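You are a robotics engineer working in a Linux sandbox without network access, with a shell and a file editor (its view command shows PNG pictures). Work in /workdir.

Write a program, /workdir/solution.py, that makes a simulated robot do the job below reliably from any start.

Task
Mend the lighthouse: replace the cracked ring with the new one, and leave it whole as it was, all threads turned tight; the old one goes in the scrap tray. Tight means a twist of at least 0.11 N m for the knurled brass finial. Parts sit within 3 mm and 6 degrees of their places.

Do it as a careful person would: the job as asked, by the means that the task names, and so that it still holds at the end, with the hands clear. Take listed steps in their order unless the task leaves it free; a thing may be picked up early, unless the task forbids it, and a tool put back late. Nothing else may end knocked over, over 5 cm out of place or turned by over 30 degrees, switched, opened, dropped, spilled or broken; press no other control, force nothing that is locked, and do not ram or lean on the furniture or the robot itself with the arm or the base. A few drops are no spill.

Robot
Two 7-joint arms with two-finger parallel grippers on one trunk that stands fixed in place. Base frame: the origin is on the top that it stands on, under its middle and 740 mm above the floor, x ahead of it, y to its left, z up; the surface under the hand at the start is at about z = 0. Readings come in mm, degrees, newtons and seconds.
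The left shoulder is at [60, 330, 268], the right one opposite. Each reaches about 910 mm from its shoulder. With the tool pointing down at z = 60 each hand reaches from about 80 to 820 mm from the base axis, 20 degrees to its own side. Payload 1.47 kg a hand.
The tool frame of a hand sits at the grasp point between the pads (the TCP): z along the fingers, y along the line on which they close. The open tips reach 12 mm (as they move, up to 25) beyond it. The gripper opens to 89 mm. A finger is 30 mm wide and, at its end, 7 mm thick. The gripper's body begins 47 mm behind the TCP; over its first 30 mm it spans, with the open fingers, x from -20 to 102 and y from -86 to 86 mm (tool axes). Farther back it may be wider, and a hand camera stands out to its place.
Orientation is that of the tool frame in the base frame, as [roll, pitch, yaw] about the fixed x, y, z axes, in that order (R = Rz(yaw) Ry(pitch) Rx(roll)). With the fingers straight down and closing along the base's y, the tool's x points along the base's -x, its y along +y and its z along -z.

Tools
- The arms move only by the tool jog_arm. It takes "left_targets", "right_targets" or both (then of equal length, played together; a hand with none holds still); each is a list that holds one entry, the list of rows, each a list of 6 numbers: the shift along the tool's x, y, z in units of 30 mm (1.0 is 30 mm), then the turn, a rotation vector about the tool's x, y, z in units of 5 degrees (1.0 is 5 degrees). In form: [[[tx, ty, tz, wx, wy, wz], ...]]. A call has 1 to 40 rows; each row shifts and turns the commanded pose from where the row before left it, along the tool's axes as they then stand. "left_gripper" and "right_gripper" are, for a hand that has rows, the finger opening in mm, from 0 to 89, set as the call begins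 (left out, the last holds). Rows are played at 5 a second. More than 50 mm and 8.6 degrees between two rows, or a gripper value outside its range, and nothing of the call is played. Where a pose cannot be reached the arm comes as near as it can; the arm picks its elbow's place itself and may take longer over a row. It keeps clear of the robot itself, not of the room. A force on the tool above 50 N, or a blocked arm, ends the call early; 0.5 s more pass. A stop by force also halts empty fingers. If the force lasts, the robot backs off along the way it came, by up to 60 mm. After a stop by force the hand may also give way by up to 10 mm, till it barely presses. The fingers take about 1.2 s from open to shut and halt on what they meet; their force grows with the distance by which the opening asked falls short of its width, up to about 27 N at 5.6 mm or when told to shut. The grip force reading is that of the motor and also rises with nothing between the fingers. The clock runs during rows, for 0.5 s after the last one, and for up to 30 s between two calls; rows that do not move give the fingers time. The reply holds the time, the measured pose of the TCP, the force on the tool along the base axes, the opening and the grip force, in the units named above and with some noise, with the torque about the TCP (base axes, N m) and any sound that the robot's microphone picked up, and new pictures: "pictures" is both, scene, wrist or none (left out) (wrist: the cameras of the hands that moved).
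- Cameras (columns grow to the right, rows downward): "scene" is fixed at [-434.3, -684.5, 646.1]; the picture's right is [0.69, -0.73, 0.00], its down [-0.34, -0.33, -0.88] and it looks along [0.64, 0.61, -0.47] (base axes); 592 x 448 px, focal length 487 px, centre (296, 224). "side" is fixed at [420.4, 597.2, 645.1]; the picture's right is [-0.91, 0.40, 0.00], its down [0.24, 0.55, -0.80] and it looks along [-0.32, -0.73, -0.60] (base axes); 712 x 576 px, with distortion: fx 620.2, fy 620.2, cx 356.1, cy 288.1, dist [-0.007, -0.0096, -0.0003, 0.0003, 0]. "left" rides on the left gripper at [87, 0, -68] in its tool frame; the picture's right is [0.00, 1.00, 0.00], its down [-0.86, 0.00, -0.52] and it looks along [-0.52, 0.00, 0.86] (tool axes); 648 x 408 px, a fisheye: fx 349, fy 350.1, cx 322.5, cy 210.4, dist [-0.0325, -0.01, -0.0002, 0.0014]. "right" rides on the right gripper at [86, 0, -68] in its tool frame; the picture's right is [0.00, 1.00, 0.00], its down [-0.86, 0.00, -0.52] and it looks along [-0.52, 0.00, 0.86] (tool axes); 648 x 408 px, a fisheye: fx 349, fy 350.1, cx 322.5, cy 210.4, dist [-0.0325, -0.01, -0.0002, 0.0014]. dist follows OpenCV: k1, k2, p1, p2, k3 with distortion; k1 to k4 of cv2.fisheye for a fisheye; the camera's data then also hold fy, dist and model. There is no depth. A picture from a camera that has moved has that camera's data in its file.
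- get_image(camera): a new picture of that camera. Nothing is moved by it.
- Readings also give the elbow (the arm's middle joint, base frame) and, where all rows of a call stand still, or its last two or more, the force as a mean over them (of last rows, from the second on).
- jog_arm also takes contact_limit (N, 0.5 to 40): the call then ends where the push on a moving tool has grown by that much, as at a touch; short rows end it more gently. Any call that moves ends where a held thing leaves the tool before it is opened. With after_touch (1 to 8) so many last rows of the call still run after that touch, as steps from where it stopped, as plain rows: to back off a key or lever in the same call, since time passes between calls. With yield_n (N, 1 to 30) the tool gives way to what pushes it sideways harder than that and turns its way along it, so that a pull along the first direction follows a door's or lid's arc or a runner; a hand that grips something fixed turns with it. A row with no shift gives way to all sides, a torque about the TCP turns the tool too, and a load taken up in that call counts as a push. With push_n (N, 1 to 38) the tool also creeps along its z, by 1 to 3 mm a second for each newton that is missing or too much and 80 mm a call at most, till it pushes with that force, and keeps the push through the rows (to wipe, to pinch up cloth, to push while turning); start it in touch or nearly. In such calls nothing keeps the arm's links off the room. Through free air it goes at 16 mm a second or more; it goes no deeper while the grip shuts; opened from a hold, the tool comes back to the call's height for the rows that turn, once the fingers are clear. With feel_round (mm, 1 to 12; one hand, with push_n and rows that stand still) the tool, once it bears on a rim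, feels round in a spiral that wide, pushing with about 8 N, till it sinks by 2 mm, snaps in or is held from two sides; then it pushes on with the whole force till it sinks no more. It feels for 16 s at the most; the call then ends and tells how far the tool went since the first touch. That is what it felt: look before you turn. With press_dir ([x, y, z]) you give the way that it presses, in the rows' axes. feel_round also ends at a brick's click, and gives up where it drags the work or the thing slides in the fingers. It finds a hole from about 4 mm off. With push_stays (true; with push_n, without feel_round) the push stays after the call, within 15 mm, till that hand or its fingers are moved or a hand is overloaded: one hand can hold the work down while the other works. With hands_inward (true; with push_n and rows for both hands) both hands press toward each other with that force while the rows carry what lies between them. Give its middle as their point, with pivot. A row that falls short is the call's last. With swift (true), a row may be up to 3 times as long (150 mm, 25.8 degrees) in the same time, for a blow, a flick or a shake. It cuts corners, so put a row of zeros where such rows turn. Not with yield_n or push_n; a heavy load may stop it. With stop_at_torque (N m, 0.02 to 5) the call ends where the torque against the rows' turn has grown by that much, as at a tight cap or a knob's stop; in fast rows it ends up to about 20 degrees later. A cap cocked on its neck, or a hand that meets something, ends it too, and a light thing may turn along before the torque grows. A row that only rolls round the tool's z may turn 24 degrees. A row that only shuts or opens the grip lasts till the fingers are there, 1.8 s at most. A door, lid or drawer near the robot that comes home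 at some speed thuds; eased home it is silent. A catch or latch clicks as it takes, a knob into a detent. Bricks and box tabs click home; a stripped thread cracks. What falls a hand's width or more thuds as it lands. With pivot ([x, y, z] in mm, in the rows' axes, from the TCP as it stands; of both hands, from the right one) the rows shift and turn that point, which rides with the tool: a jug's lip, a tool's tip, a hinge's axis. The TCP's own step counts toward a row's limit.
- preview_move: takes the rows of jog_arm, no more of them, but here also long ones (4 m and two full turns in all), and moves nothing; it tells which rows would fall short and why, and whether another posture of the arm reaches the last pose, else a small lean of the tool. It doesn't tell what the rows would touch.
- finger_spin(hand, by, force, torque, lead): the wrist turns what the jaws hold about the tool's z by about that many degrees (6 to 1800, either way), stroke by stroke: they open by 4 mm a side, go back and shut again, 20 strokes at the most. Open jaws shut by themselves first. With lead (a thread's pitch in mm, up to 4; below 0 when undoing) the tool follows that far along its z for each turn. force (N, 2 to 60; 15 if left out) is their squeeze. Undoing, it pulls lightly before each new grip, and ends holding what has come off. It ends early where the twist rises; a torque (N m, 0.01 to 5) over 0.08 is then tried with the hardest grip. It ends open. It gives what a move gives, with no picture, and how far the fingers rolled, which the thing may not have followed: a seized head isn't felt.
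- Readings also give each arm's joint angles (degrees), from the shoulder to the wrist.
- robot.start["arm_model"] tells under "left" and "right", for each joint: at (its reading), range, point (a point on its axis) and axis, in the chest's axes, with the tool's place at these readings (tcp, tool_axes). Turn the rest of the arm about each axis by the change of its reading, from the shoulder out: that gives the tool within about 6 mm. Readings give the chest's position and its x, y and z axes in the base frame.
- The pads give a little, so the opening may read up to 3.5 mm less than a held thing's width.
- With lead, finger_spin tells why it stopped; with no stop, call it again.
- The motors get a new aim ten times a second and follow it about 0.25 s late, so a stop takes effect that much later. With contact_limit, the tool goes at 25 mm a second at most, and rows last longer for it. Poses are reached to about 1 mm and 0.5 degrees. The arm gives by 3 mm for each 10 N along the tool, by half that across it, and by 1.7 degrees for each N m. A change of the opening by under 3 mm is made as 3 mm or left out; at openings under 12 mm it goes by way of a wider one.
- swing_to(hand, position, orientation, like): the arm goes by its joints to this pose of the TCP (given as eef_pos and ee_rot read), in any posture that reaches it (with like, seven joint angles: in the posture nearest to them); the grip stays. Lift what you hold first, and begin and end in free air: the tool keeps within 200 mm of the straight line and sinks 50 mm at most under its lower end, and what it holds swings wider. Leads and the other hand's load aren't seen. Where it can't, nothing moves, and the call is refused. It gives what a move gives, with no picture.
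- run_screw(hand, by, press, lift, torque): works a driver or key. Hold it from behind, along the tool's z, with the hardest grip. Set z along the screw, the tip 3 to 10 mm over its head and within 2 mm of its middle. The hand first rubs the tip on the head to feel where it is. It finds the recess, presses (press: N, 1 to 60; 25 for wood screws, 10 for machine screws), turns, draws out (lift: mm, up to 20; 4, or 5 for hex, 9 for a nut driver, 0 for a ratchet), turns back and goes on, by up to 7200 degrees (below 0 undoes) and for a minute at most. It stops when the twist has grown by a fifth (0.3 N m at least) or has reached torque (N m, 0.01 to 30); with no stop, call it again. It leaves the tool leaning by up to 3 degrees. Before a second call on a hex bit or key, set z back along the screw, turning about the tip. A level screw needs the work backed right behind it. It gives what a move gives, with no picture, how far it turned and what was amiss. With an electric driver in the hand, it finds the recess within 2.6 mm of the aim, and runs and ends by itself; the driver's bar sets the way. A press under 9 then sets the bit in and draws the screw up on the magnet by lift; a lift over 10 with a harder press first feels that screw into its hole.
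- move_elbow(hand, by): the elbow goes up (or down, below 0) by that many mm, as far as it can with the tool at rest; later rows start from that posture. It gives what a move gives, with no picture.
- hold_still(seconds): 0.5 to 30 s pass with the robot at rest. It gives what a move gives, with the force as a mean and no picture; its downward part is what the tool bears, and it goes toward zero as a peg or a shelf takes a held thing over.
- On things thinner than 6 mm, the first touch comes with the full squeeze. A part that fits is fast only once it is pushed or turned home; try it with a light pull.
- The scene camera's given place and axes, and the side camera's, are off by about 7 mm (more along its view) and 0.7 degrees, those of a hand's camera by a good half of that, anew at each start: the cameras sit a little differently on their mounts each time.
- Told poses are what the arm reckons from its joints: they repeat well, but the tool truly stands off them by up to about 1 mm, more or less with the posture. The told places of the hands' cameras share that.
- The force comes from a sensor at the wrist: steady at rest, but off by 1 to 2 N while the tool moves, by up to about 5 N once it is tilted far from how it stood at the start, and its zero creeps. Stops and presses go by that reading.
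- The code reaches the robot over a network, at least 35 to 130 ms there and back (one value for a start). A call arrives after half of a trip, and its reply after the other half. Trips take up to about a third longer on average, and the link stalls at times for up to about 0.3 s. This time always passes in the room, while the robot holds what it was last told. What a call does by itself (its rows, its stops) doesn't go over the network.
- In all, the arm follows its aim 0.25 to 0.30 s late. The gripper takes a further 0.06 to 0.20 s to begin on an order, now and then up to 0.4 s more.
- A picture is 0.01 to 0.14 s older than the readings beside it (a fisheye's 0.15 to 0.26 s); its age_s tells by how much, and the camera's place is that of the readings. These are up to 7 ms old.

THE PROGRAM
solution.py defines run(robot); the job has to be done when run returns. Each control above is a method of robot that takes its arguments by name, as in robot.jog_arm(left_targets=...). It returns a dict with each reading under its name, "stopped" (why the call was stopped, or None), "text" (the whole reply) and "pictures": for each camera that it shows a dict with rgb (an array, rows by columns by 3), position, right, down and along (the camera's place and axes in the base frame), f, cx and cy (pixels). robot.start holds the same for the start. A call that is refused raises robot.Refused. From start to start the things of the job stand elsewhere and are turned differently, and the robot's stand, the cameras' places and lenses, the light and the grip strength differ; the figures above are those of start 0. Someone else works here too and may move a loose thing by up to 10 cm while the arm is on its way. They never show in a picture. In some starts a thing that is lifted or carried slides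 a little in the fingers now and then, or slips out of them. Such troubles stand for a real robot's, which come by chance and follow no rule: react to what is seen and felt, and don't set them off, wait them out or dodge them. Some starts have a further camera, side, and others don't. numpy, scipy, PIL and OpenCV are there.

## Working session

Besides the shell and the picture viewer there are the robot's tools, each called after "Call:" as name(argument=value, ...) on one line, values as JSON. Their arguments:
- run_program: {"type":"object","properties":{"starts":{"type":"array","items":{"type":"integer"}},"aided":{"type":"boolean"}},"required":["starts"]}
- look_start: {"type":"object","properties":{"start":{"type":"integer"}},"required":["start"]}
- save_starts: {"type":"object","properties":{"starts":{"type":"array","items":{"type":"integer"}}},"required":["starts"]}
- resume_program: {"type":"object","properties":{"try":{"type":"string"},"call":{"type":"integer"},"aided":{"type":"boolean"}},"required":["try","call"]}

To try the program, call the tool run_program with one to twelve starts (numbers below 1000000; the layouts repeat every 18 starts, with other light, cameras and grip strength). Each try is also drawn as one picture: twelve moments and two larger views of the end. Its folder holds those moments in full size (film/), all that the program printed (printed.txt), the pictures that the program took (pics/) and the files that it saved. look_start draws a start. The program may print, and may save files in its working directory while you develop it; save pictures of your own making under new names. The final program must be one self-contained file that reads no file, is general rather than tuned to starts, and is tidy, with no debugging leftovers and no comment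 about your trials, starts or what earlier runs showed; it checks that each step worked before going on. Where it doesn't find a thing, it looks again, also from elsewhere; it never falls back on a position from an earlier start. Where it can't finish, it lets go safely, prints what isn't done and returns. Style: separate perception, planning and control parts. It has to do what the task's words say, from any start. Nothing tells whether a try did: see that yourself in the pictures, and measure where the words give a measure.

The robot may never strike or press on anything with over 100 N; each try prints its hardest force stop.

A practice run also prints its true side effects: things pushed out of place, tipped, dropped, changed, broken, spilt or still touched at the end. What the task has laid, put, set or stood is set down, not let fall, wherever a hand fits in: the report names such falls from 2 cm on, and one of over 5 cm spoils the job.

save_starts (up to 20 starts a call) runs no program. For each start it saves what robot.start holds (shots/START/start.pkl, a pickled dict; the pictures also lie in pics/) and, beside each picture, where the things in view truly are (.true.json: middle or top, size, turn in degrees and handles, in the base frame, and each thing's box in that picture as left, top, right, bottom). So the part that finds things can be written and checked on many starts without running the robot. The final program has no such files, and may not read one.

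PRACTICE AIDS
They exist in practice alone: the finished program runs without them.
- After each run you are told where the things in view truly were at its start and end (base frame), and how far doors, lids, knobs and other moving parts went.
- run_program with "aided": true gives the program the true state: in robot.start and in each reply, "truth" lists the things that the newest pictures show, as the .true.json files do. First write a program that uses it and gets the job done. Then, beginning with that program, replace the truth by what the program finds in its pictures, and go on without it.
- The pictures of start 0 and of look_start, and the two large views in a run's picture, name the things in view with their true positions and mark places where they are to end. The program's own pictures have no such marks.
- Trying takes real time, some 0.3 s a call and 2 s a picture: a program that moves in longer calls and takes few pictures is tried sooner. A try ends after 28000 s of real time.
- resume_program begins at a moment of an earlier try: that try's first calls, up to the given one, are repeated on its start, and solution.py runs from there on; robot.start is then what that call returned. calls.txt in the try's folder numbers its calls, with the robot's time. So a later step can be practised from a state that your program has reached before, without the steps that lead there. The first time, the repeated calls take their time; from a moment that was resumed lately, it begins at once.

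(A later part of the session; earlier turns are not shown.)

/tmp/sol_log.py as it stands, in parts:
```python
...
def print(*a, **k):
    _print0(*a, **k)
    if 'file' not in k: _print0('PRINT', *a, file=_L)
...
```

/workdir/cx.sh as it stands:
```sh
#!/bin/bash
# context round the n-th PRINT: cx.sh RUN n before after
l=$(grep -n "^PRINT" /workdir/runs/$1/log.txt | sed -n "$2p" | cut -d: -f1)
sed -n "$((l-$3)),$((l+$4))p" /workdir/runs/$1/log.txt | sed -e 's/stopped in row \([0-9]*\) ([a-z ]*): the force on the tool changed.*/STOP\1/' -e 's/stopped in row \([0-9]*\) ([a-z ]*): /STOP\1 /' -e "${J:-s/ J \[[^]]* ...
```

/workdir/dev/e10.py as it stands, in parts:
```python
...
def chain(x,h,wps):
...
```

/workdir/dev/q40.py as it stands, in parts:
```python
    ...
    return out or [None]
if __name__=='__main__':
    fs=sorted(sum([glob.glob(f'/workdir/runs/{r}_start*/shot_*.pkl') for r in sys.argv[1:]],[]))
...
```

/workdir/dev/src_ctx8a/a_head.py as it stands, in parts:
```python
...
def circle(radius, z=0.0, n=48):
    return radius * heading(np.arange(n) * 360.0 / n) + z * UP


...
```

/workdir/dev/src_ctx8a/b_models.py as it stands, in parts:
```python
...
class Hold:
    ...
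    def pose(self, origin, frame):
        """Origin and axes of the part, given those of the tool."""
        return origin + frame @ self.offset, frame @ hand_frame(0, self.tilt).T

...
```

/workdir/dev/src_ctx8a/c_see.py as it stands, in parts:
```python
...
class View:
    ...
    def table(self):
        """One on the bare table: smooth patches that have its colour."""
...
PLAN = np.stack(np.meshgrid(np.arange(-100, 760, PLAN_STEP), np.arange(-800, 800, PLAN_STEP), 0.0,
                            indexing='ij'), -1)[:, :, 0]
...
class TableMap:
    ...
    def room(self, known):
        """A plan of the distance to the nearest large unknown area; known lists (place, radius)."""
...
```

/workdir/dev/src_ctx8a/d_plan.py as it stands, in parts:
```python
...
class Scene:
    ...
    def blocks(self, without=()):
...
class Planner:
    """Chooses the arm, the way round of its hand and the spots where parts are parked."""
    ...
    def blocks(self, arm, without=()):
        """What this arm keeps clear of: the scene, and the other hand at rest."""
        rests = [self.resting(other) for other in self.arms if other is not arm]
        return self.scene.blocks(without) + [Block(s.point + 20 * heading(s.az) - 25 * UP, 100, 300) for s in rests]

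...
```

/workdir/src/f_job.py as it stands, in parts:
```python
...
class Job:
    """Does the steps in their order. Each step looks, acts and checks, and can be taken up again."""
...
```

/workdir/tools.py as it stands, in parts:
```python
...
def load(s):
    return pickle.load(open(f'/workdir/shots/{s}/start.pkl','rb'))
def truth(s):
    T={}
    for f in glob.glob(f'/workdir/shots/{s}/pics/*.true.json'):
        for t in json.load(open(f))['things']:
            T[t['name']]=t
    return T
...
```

```bash
cd /workdir && cat > dev/moves.py <<'E'
import pickle,glob,sys,numpy as np
for run in sys.argv[1:]:
    last={}
    for f in sorted(glob.glob(f'runs/{run}/shot_*.pkl')):
        for t in pickle.load(open(f,'rb'))['truth']:
            if t['name'] in ('leaflet','glue bottle','paint pot','mayak scrap','lighthouse rock'):
                p=np.array(t.get('centre',t.get('top')),float); n=t['name']
                if n in last and np.linalg.norm(p-last[n][0])>2.5: print(run,n,'pic',last[n][1],'->',f[-7:-4],last[n][0],p)
                last[n]=(p,f[-7:-4])
E
python3 dev/moves.py 034_start148 034_start151 033_start144; W=170 ./cx.sh 034_start148 5 26 5 | cut -c1-175; echo ====;  W=170 ./cx.sh 034_start151 3 8 3 | cut -c1-175
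```

```text
034_start148 leaflet pic 072 -> 076 [ 508. -346.  133.] [ 542. -397.  133.]
034_start151 leaflet pic 072 -> 073 [ 462. -195.  133.] [ 499. -191.  133.]
034_start151 leaflet pic 074 -> 075 [ 499. -192.  133.] [ 503. -199.  133.]
034_start151 leaflet pic 077 -> 078 [ 503. -202.  133.] [ 504. -205.  133.]
034_start151 leaflet pic 078 -> 079 [ 504. -205.  133.] [ 504. -211.  133.]
034_start151 leaflet pic 079 -> 080 [ 504. -211.  133.] [ 504. -214.  133.]
033_start144 mayak scrap pic 045 -> 046 [106. 160.   4.] [  7. 189.   4.]
   plan best<lookout<close_views<inspect 30 0.1s ['l [346. 147.] roll 0 tilt 0 sw 0.0 c 0.4+0.0'] 0
461 749.8 l go<travel [375.2,129.4,119.8] [-0.2,-32.6] F [0.2,-0.2,0.6] op 88.7 0.0 E [3,-9] 
PIC 70 look<close_views<inspect<recover
   plan best<lookout<close_views<inspect 24 0.1s ['l [346. 147.] roll 40 tilt 0 sw 0.0 c 0.6+0.0'] 0
465 753.4 l go<travel [381.1,151.4,119.9] [0.2,7.3] F [0.3,-0.3,0.3] op 88.7 0.1 E [-1,-9] 
PIC 71 look<close_views<inspect<recover
   plan best<lookout<close_views<inspect 20 0.1s ['l [346. 147.] roll -40 tilt 0 sw 0.0 c 0.6+0.0'] 0
469 758.0 l go<travel [356.0,114.2,120.2] [0.0,-72.5] F [0.3,-0.1,0.3] op 88.7 0.0 E [-4,-4] 
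PIC 72 look<close_views<inspect<recover
   fit yellow [346.4 147.1   0. ] 0.71 moved 0.9 err [ 0.4 -0.9 -1. ] tilt 90 yaw 29.0
   fit yellow [345.7 148.1   0. ] 0.90 moved 0.6 lean 90 to 119 err [-0.3  0.1 -1. ] tilt 90 yaw 29.0
   fit yellow [345.7 148.    0. ] 0.80 moved 0.5 lean 144 to 123 err [-0.3 -0.  -1. ] tilt 90 yaw 29.0
473 763.4 l go<rest [398.3,360.9,399.0] [0.2,5.1] F [0.2,-0.3,0.4] op 88.7 0.0 E [-76,14] 
   plan best<righting<pick 2 0.2s ['r [346. 148.] roll 60 tilt 15 sw 0.0 c 4.9+0.0'] 0.5
475 769.0 r go<travel [329.1,178.3,132.2] [14.9,118.9] F [0.0,0.2,0.1] op 38.8 0.1 E [113,170] 
PIC 73 look<take
   fit yellow [346.3 147.2   0. ] 0.95 moved 1.0 lean 90 to 118 err [ 0.3 -0.8 -1. ] tilt 90 yaw 29.0
478 775.6 r feel<go_in [342.7,154.2,30.6] [15.1,119.0] F [0.0,-0.2,0.0] op 38.8 0.1 E [134,183] 
PIC 74 look<take
   fit yellow [345.9 147.4   0. ] 0.91 moved 0.4 lean 90 to 120 err [-0.1 -0.6 -1. ] tilt 90 yaw 29.0
481 778.2 r set_fingers<shut_on<take [342.6,154.2,30.5] [15.1,119.0] F [0.0,-0.2,0.1] op 22.8 19.2 E [134,183] 
482 779.9 r go<come_out [342.3,154.3,132.2] [15.1,119.0] F [0.0,-0.1,-0.6] op 22.8 18.7 E [114,156] 
   plan best<park<deliver 83 0.1s ['r [341. 109.] roll 100 tilt -60 sw 0.0 c 4.3+0.0'] 0
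484 783.4 r go<travel [440.4,81.8,95.3] [-51.5,156.6] F [0.8,0.6,-0.2] op 22.8 18.2 E [260,48] STOP13 the arm was blocked (forearm on someth
485 785.0 r wait<go<travel<set_down [440.4,82.1,95.8] [-51.4,156.6] F [0.4,0.7,-0.7] op 22.8 18.0 E [260,49] 
486 787.8 r go<travel [369.0,135.0,118.0] [-3.7,128.6] F [0.2,0.2,-0.6] op 22.8 18.5 E [130,107] 
PRINT Trying again: the right arm was stopped on its way.
   plan best<park<deliver 83 0.1s ['r [341. 149.] roll 80 tilt -60 sw 0.0 c 4.4+0.0'] 0
488 790.8 r go<travel [423.2,78.4,74.0] [-60.2,139.3] F [0.6,0.7,0.2] op 22.8 18.6 E [261,9] 
PIC 75 look<set_down<deliver
   held yellow [-12.8   0.1  23.5] -74.6 score 0.94 change [-0.   0.1 -0. ] err [-2.   0.7 -2. ] tilt 15 yaw -23.0
491 797.2 r feel<go_in [353.0,138.4,28.2] [-59.6,139.8] F [1.0,0.7,0.3] op 22.8 18.4 E [267,41] 
====
141 296.1 l wait [459.7,150.1,79.9] [-59.8,-24.3] F [0.1,0.4,-0.3] op 84.5 0.0 E [186,-71] 
PRINT Trying again: the gallery has left the fingers.
142 297.4 l set_fingers<back_off [459.7,150.1,79.9] [-59.8,-24.3] F [0.0,0.3,-0.4] op 88.3 0.0 E [186,-71] 
143 299.2 l go<come_out [460.0,149.3,199.9] [-59.8,-24.3] F [0.1,0.1,-0.3] op 88.3 0.0 E [13,-9] 
   plan best<lookout<find<recover 55 0.8s ['l [549. 141.] roll 20 tilt 0 sw 0.0 c 4.2+0.0'] 0
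145 302.9 l go<travel [545.5,141.9,343.3] [-2.5,-1.6] F [-1.0,0.0,-0.6] op 88.3 0.0 E [86,-14] STOP11 the force on the tool passed its limit 
146 304.5 l wait<go<travel<find [545.1,141.3,343.2] [-2.3,-1.7] F [-0.9,0.2,-0.4] op 88.3 0.0 E [86,-14] 
147 307.1 l go<travel [470.1,147.6,216.3] [-53.0,-21.4] F [-0.2,0.1,-0.1] op 88.3 0.1 E [-27,11] 
PRINT Trying again: the left arm was stopped on its way.
   plan best<lookout<find<recover 55 0.3s ['l [549. 141.] roll -100 tilt 0 sw 0.0 c 2.9+0.0'] 0
149 311.9 l go<travel [486.9,38.5,344.6] [0.0,-121.3] F [-0.2,-0.1,-0.4] op 88.3 0.0 E [45,-107] 
PIC 18 look<find<recover
```

```bash
cd /workdir && n=$(grep -n "the finial has left" runs/034_start151/log.txt | cut -d: -f1); sed -n "$((n-6)),$((n+110))p" runs/034_start151/log.txt | grep -v "lookout\|look<\|lift_elbow" | sed 's/ J \[[^]]*\]//; s/, /,/g' | cut -c1-165
```

```text
457 809.6 l go<trim [339.6,172.2,27.7] [179.7,0.1,-29.4] F [0.2,-0.5,-0.1] T 0.0 op 38.4 0.0 E [39,-20] 
458 810.8 l go<trim [339.5,170.5,27.7] [-179.8,0.0,-29.4] F [0.1,-0.3,-0.3] T 0.01 op 38.4 0.0 E [39,-20] 
459 812.4 l set_fingers<shut_on<take [339.5,170.5,27.7] [-179.8,0.0,-29.4] F [0.0,-0.4,-0.1] T 0.0 op 22.7 18.3 E [40,-21] 
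460 814.2 l go<come_out [339.7,171.1,132.0] [-179.8,0.0,-29.4] F [0.3,-0.5,-0.3] T 0.0 op 22.7 17.6 E [-39,42] 
   plan best<put<deliver 23 0.1s ['l [141. -49.] roll 90 tilt 0 sw -180 c 0.8+0.0'] 0
462 818.0 l go<travel [264.0,39.5,345.2] [-179.9,0.1,-8.0] F [0.1,0.3,-0.1] T 0.01 op 20.3 0.1 E [-59,42] stopped in row 15 (left hand): the held thing left the tool
PRINT Trying again: the finial has left the fingers.
464 820.6 l go<travel [333.8,39.6,344.8] [179.8,0.2,-46.5] F [-0.6,0.1,-0.3] T 0.01 op 88.8 0.1 E [-19,17] 
   fit yellow [449.7  34.6   0. ] 0.62 moved 2.2 lean 90 to 117 err [-0.3  4.6  2. ] tilt 143 yaw 108.0
   fit yellow [ 90.5 -57.2   0. ] 0.53 moved 12.6 lean 144 to 11 err [-359.5  -87.2    2. ] tilt 143 yaw 108.0
468 824.5 l go<travel [450.0,34.2,345.2] [-179.9,-0.1,-37.4] F [0.2,0.1,-0.4] T 0.0 op 88.8 0.1 E [50,-39] 
   fit yellow [ 47.3 -56.6   0. ] 0.70 moved 17.0 err [-402.7  -86.6    2. ] tilt 143 yaw 108.0
   fit yellow [ 49.3 -58.5   0. ] 0.63 moved 16.4 lean 90 to 206 err [-400.7  -88.5    2. ] tilt 143 yaw 108.0
   fit yellow [ 42.5 -65.8   0. ] 0.69 moved 6.7 lean 144 to -8 err [-407.5  -95.8    2. ] tilt 143 yaw 108.0
472 829.2 l go<travel [264.1,51.0,345.0] [-179.8,0.0,-53.8] F [0.0,-1.1,0.1] T -0.01 op 88.8 0.1 E [-54,57] 
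   fit yellow [448.4  31.9   0. ] 0.76 moved 4.1 err [-1.6  1.9  2. ] tilt 143 yaw 108.0
   fit yellow [450.6  33.2   0. ] 0.86 moved 3.9 lean 90 to 43 err [0.6 3.2 2. ] tilt 143 yaw 108.0
   fit yellow [449.1  32.5   0. ] 0.80 moved 3.7 lean 144 to 118 err [-0.9  2.5  2. ] tilt 143 yaw 108.0
477 836.1 l go<travel [481.8,95.9,119.0] [-180.0,0.2,62.7] F [-0.2,-0.3,-0.5] T 0.01 op 88.8 0.1 E [94,-46] 
481 839.9 l go<travel [443.4,66.3,119.9] [-179.9,0.0,102.7] F [0.0,-0.1,-0.2] T 0.0 op 88.8 0.1 E [77,-49] 
485 847.0 l go<travel [481.8,47.3,120.3] [179.9,-0.2,22.7] F [-0.9,0.7,1.3] T 0.0 op 89.3 0.1 E [105,-66] 
   fit yellow [450.   29.5   0. ] 0.57 moved 3.7 err [-18.  -12.5   2. ] tilt 142 yaw 157.0
   fit yellow [450.   33.4   0. ] 0.59 moved 0.7 lean 90 to 99 err [-18.   -8.6   2. ] tilt 142 yaw 157.0
   fit yellow [450.1  30.1   0. ] 0.63 moved 3.1 lean 144 to 246 err [-17.9 -11.9   2. ] tilt 142 yaw 157.0
   plan best<righting<pick<fetch 8 0.1s ['l [450.  30.] roll -76 tilt -5 sw 0.0 c 6.0+0.0'] 0
489 856.6 l go<travel [453.3,37.3,132.4] [179.9,-5.0,-113.7] F [0.0,0.2,0.2] T 0.01 op 38.7 0.0 E [89,-52] 
   fit yellow [468.3  43.5   0. ] 0.58 moved 22.6 lean 144 to 240 err [0.3 1.5 2. ] tilt 142 yaw 157.0
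492 859.1 l go<trim [471.4,51.0,133.8] [179.9,-5.0,-113.6] F [0.3,-0.3,0.0] T 0.0 op 38.7 0.0 E [96,-52] 
493 863.1 l feel<go_in [469.0,44.5,63.1] [179.9,-5.0,-113.7] F [-1.7,-0.3,1.2] T -0.02 op 39.2 0.0 E [127,-72] stopped in row 17 (left hand): the force on the tool c
PRINT Trying again: the hand touched something on its way down.
494 864.5 l set_fingers<back_off [468.6,44.8,62.8] [179.8,-5.0,-113.8] F [-2.2,0.4,-0.1] T -0.03 op 51.2 0.0 E [127,-72] 
495 865.9 l go<come_out [472.0,51.0,133.4] [-179.8,-5.0,-113.7] F [0.2,-0.4,-0.1] T 0.0 op 51.2 0.0 E [94,-52] 
   plan best<righting<pick<fetch 8 0.1s ['l [468.  44.] roll 95 tilt -5 sw 0.0 c 10.2+0.0'] 0
497 874.5 l go<travel [461.0,31.0,132.8] [180.0,-5.2,59.3] F [0.1,-0.5,-0.2] T 0.02 op 39.2 0.0 E [96,-63] 
   fit yellow [468.7  42.6   0. ] 0.93 moved 1.0 lean 144 to 238 err [0.7 0.6 2. ] tilt 142 yaw 159.0
500 879.1 l feel<go_in [463.3,35.8,74.3] [179.9,-5.2,59.4] F [-0.3,-0.6,0.4] T 0.01 op 38.7 0.0 E [121,-76] stopped in row 14 (left hand): the force on the tool chan
PRINT Trying again: the hand touched something on its way down.
501 880.3 l set_fingers<back_off [462.7,35.8,74.5] [180.0,-5.1,59.3] F [-2.3,0.3,0.5] T 0.0 op 51.2 0.1 E [121,-76] 
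502 881.8 l go<come_out [462.2,30.8,133.1] [179.9,-5.2,59.4] F [-0.1,-0.6,0.0] T 0.01 op 51.2 0.0 E [97,-65] 
   plan best<righting<pick<fetch 8 0.2s ['l [469.  43.] roll -86 tilt -5 sw 0.0 c 11.1+0.0'] 0
504 890.6 l go<travel [472.9,48.9,133.4] [179.6,-5.2,-121.3] F [0.1,0.1,0.3] T 0.02 op 38.7 0.1 E [102,-50] 
   fit yellow [468.5  43.9   0. ] 0.95 moved 1.4 lean 144 to 236 err [0.5 1.9 2. ] tilt 142 yaw 159.0
507 895.2 l feel<go_in [470.0,46.8,75.7] [-179.8,-5.3,-121.4] F [0.3,-0.7,0.3] T 0.0 op 39.2 0.0 E [126,-61] stopped in row 14 (left hand): the force on the tool cha
PRINT Trying again: the hand touched something on its way down.
508 896.6 l set_fingers<back_off [469.8,46.6,77.0] [-179.2,-5.3,-121.4] F [-2.5,1.1,2.3] T -0.02 op 50.9 0.0 E [123,-61] 
509 898.0 l go<come_out [473.5,49.8,132.6] [179.5,-5.1,-121.3] F [0.3,-0.4,0.2] T 0.0 op 51.2 0.0 E [103,-50] 
511 903.6 l go<rest [400.9,359.6,400.5] [180.0,-0.1,4.9] F [0.0,-0.4,-0.2] T 0.0 op 50.9 0.1 E [-72,-17] 
   plan best<righting<pick<fetch 8 0.2s ['r [469.  44.] roll 13 tilt 5 sw 0.0 c 10.2+0.5'] 0.5
513 908.8 r go<travel [473.6,50.5,134.4] [179.8,4.9,55.6] F [0.4,0.6,0.5] T 0.02 op 38.7 0.1 E [93,161] 
   fit yellow [468.8  42.1   0. ] 0.96 moved 1.9 lean 144 to 237 err [0.8 0.1 2. ] tilt 142 yaw 159.0
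517 912.4 r go<trim [472.6,48.9,133.8] [179.8,4.9,55.6] F [0.5,0.7,0.5] T 0.02 op 38.7 0.1 E [116,133] 
518 916.1 r feel<go_in [469.8,44.8,72.0] [179.8,4.7,55.7] F [0.2,0.7,1.4] T 0.0 op 38.7 0.2 E [96,180] stopped in row 16 (right hand): the force on the tool changed 
PRINT Trying again: the hand touched something on its way down.
519 917.5 r set_fingers<back_off [468.8,46.1,72.2] [179.9,5.0,55.7] F [-3.3,1.6,2.1] T -0.08 op 50.4 0.1 E [96,181] 
520 918.9 r go<come_out [474.7,46.3,132.7] [-179.7,5.1,55.8] F [0.6,0.6,0.5] T 0.02 op 50.9 0.0 E [88,167] 
   plan best<righting<pick<fetch 8 0.1s ['r [469.  42.] roll 14 tilt -5 sw 0.0 c 14.6+0.0'] 0
522 923.0 r go<travel [461.2,31.2,133.0] [180.0,-5.2,56.5] F [0.6,0.6,0.4] T 0.01 op 38.7 0.0 E [67,122] 
   fit yellow [468.8  42.1   0. ] 0.94 moved 0.1 lean 144 to 237 err [0.8 0.1 2. ] tilt 142 yaw 159.0
525 928.0 r feel<go_in [464.1,36.7,65.7] [179.7,-5.2,56.4] F [-0.7,0.8,1.2] T -0.01 op 38.7 0.0 E [84,156] stopped in row 16 (right hand): the force on the tool chan
PRINT Trying again: the hand touched something on its way down.
526 929.2 r set_fingers<back_off [463.5,36.7,67.2] [179.9,-5.1,56.4] F [-2.9,1.9,3.3] T -0.07 op 50.9 0.0 E [84,155] 
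527 930.6 r go<come_out [462.1,30.0,131.7] [-179.7,-4.9,56.4] F [0.4,0.6,0.3] T 0.0 op 50.9 0.2 E [67,126] 
529 935.7 r go<rest [398.5,-359.8,400.3] [179.8,-0.1,-4.9] F [0.6,0.7,0.4] T 0.01 op 50.9 0.0 E [-60,-120] 
   plan best<righting<pick<fetch 8 0.2s ['l [469.  42.] roll 92 tilt -5 sw 0.0 c 15.2+0.0'] 0.5
532 941.5 l go<travel [461.3,30.5,133.5] [-180.0,-5.1,57.0] F [0.3,0.0,-0.1] T 0.02 op 39.2 0.2 E [114,-42] 
   fit yellow [468.5  43.    0. ] 0.93 moved 1.0 lean 144 to 236 err [0.5 1.  2. ] tilt 142 yaw 159.0
535 946.7 l feel<go_in [464.7,34.7,65.6] [179.4,-5.1,56.9] F [-0.1,0.1,-0.1] T 0.0 op 38.7 0.1 E [150,-46] stopped in row 16 (left hand): the force on the tool chang
PRINT Trying again: the hand touched something on its way down.
536 948.1 l set_fingers<back_off [463.1,34.8,66.3] [179.6,-5.2,57.2] F [-4.1,1.3,0.8] T -0.06 op 50.4 0.0 E [150,-45] 
537 949.5 l go<come_out [463.0,32.3,133.1] [179.9,-5.2,57.4] F [-0.4,0.0,0.3] T 0.01 op 51.2 0.1 E [117,-40] 
   plan best<righting<pick<fetch 8 0.1s ['l [468.  43.] roll -89 tilt -5 sw 0.0 c 26.1+0.0'] 0
539 958.2 l go<travel [472.6,49.3,133.7] [179.6,-5.1,-124.1] F [-0.1,-0.1,0.0] T 0.01 op 38.7 0.1 E [119,-25] 
   fit yellow [468.7  43.6   0. ] 0.95 moved 0.7 lean 144 to 236 err [0.7 1.6 2. ] tilt 142 yaw 159.0
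542 964.9 l feel<go_in [468.2,42.0,28.9] [-179.8,-5.2,-123.7] F [0.2,-0.3,0.3] T 0.01 op 39.2 0.1 E [175,-35] 
   fit yellow [469.2  43.8   0. ] 0.72 moved 0.5 lean 144 to 236 err [1.2 1.8 2. ] tilt 142 yaw 159.0
545 967.3 l go<trim [468.8,42.7,29.0] [179.7,-5.2,-123.6] F [0.0,-0.3,0.0] T 0.01 op 38.7 0.0 E [175,-35] 
546 968.9 l set_fingers<shut_on<take [468.8,42.7,29.0] [179.7,-5.2,-123.6] F [0.0,-0.4,0.0] T 0.01 op 22.7 18.3 E [175,-35] 
547 970.7 l go<come_out [467.6,42.6,133.3] [180.0,-5.0,-123.7] F [0.4,0.2,-0.4] T 0.01 op 22.7 17.7 E [117,-26] 
   plan best<park<deliver 88 0.1s ['l [261.  91.] roll -80 tilt -59 sw 0.0 c 3.8+0.0'] 0
549 975.8 l go<travel [328.5,170.7,77.9] [-179.8,-58.9,-129.9] F [0.1,-0.1,-0.1] T -0.01 op 22.7 16.9 E [132,14] 
   held yellow [-8.6  0.1 10.2] -148.8 score 0.68 change [0.1 0.1 0.1] err [  2.    0.9 -14.9] tilt 88 yaw 140.0
552 982.3 l feel<go_in [271.1,103.0,31.1] [-179.8,-58.9,-130.4] F [0.9,-0.5,-0.8] T -0.11 op 22.7 17.8 E [147,-6] 
553 984.2 l feel<set_down [271.2,103.4,25.6] [-179.9,-58.9,-130.3] F [0.1,-0.2,0.4] T -0.04 op 22.7 18.2 E [153,-4] stopped in row 7 (left hand): the force on the to
554 985.3 l wait<relieve<set_down<deliver [271.1,103.4,25.6] [-179.9,-58.9,-130.3] F [0.1,-0.3,0.2] T -0.03 op 22.7 17.8 E [153,-4] 
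555 986.9 l set_fingers<let_go<set_down [271.2,103.4,25.6] [-179.9,-58.9,-130.3] F [0.3,-0.2,-0.2] T -0.03 op 38.7 0.0 E [153,-4] 
556 988.5 l go<come_out [328.0,171.8,78.6] [-180.0,-58.6,-129.8] F [0.2,-0.3,0.3] T -0.03 op 38.7 0.0 E [131,14] 
558 991.8 l go<travel [338.9,99.7,345.3] [-179.9,-0.1,-99.8] F [-0.1,-0.1,0.0] T 0.01 op 88.8 0.0 E [-107,-55] 
   fit yellow [262.1  92.1   0. ] 0.86 moved 2.1 err [ 0.1  3.1 -1. ] tilt 90 yaw 140.0
   fit yellow [261.9  91.6   0. ] 0.92 moved 2.0 lean 90 to 234 err [-0.1  2.6 -1. ] tilt 90 yaw 140.0
   fit yellow [263.4  93.    0. ] 0.86 moved 3.6 lean 144 to 18 err [ 1.4  4.  -1. ] tilt 90 yaw 140.0
```

```bash
cd /workdir && cat dev/k2.py; ls dev/k*.py; cat dev/k1.py 2>/dev/null | head -40
```

```text
import sys,time,glob; sys.path.insert(0,'/workdir')
for f in sorted(glob.glob('/workdir/src/[a-f]_*.py')): exec(open(f).read())
from tools import truth, load
np.set_printoptions(suppress=True,precision=1,linewidth=200)
TR={0:(106,160,-55),1:(200,200,-90),2:(107,-166,0),10:(70,156,0),6:(210,540,-85),8:(175,476,-85),7:(200,200,0),5:(206,245,-118)}
class R: pass
def place(arm,st):
    j=arm.chain.follow(arm.joints,way(arm.shoulder,[arm.stance,st],40,7.5))[0][-1]
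    p,_,o,f=arm.chain.pose(j); h=arm.side
    arm.reply=dict(arm.reply); arm.reply.update({h+'_eef_pos':o,h+'_ee_rot':Rotation.from_matrix(f).as_euler('xyz',degrees=True),h+'_joint angles':j,h+'_elbow':p[3]})
def show(v,pl): return f'{v.arm.side[0]} {v.place[:2]} roll {v.goal.az - v.arm.bearing(v.place):.0f} tilt {v.goal.tilt:.0f} sw {v.sweep} c {v.cost:.1f}+{pl.posture_cost(v):.1f}'
for s in map(int,sys.argv[1:]):
    r=R(); r.start=load(s); job=Job(r); sc=job.scene; T=truth(s); pl=job.planner; pl.can_do=lambda v: True
    sc.rock.place=at(T.get('lighthouse rock',{'centre':(190,-100)})['centre'],0); sc.rock.where='table'
    sc.new.place=at(T['new ring']['centre'],0); sc.new.where='table'
    sc.tray.place=at(TR[s],0); sc.tray.yaw=TR[s][2]; sc.tray.where='table'
    L=T['leaflet']; sc.table.bare=np.float32((Block(at(L['centre'],0),10,200,(210,96),L['yaw']).level_distance(PLAN)>0)&(PLAN[...,0]<620))
    for a in job.arms: place(a,pl.resting(a))
    ch=pl.choose
    def choose(o,most=np.inf):
        t=time.time(); x=ch(o,most); print('     ',len(o),f'{time.time()-t:.1f}s',x and [show(v,pl) for v in x[0]],x and x[1]); return x
    pl.choose=choose
    print('== layout',s,sc.rock.place,sc.new.place)
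    pl.lookout(job.arms,sc.rock.place,345)
    for part,where in ((sc.finial,'table'),(sc.upper[0],'table'),(sc.old,'tray'),(sc.new,'rod')):
        print(part.name,end='')
        if part is sc.old:
            for p in sc.upper: p.where='lost'
        try: v,relay=pl.pick(part,where)
        except Trouble as t: print(t); continue
        v.arm.camera.calibrated=True
        if part is sc.old: part.where='lost'
dev/k1.py
dev/k2.py
exec(open('/workdir/dev/q.py').read()); exec(open('/workdir/src/d_plan.py').read())
import json
class Chain:
    def __init__(self, start, side):
        model, chest = start['arm_model'][side], np.array(start['chest position'])
        self.zero, self.range = np.array(model['at']), np.array(model['range'])
        self.points, self.axes = chest + model['point'], unit(np.array(model['axis']))
        self.tcp, self.tool = chest + model['tcp'], np.array(model['tool_axes']).T
    def pose(self, joints):
        turns = Rotation.from_rotvec(self.axes * (joints - self.zero)[:, None], degrees=True).as_matrix()
        turn, shift, points, axes = np.eye(3), np.zeros(3), [], []
        for own, point, axis in zip(turns, self.points, self.axes):
            points.append(turn @ point + shift); axes.append(turn @ axis)
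            turn = turn @ own
            shift = points[-1] - turn @ point
        return np.array(points), np.array(axes), turn @ self.tcp + shift, turn @ self.tool
    def follow(self, joints, stances, W=np.ones(7)):
        out=[]
        for stance in stances:
            for _ in range(2):
                points, axes, tcp, frame = self.pose(joints)
                jac = np.vstack([np.cross(axes, tcp - points).T / 1000, axes.T])*W
                miss = np.r_[(stance.point - tcp) / 1000, Rotation.from_matrix(stance.frame @ frame.T).as_rotvec()]
                joints = joints + W*np.degrees(jac.T @ np.linalg.solve(jac @ jac.T + 1e-5 * np.eye(6), miss))
                joints=np.clip(joints,*self.range.T)
            out.append(points[3])
        return joints,np.array(out)
st=load(6); ch=Chain(st,'right'); D=json.load(open('/workdir/runs/024_start6/elbow.json')); S=SHOULDERS['right']
def stn(tag):
    if tag=='home': tag=(0,340,345,0)
    t,r,z,roll=tag; return Stance(S+at((r,0),z),roll,t)
print(ch.pose(np.array(D[5]['j']))[2],D[5]['p'],ch.pose(np.array(D[5]['j']))[0][3],D[5]['e'])
errs=[];t0=time.time()
for a,b in zip(D,D[1:]):
    j,e=ch.follow(np.array(a['j']),way(S,[stn(a['tag']),stn(b['tag'])],40,7.5))
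    err=np.linalg.norm(ch.pose(j)[0][3]-b['e']); errs.append(err)
    if err>20: print(a['tag'],b['tag'],j.round(),np.round(b['j']),round(err))
print(np.percentile(errs,[50,75,90,100]),time.time()-t0)
```

```bash
cd /workdir && cat > dev/k3.py <<'E'
import sys,time,glob,pickle; sys.path.insert(0,'/workdir')
for f in sorted(glob.glob('/workdir/src/[a-f]_*.py')): exec(open(f).read())
from tools import truth, load
np.set_printoptions(suppress=True,precision=1,linewidth=200)
class R: pass
def state(run,k):
    s=int(run.split('start')[1]); r=R(); r.start=load(s%18); job=Job(r)
    u=pickle.Unpickler(open(f'/workdir/runs/{run}/state_{k:02d}.pkl','rb'))
    u.persistent_load=lambda k: r if k=='robot' else r.start if k=='reply' else eval(k)
    job.__dict__.update(u.load()); job.planner=Planner(job.scene,job.arms,lambda v: True); return job
def plot(job,run):
    sc=job.scene; room=sc.room()
    img=np.uint8(np.dstack([sc.table.bare*120+60*(room>0)]*3)); img[room<=0]=(160,40,40)
    px=lambda p:(int((p[1]-PLAN[0,0,1])/4),int((p[0]-PLAN[0,0,0])/4))
    img=np.ascontiguousarray(img)
    for b in sc.blocks(): cv2.circle(img,px(b.place),int((b.radius+np.hypot(*b.flats))/4),(0,200,255),1)
    for n,t in truth(int(run.split('start')[1])%18).items():
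        if n in('leaflet','glue bottle','paint pot'): cv2.circle(img,px(t['centre']),3,(255,255,0),-1)
    img=np.ascontiguousarray(img[::-1,::-1]); cv2.putText(img,run,(3,12),0,0.4,(255,255,255)); return img
if __name__=='__main__':
    ims=[]
    for run in sys.argv[1:]:
        ims.append(plot(state(run,6),run))
    while len(ims)%4: ims.append(ims[0]*0)
    cv2.imwrite('v/a.png',np.vstack([np.hstack(ims[i:i+4]) for i in range(0,len(ims),4)])[:,:,::-1])
    job=state(sys.argv[1],6); a=job.arms[0]; p,_,o,f=a.chain.pose(a.joints); print(np.linalg.norm(p-o,axis=1))
E
python3 dev/k3.py 033_start145 033_start146 033_start147 034_start148 033_start149 033_start150 034_start151 034_start153 034_start154 034_start155 034_start157 030_start134 030_start138 030_start140 029_start126 029_start124
```

```text
[555.7 555.7 520.  468.2 258.2 258.2 149.8]
```

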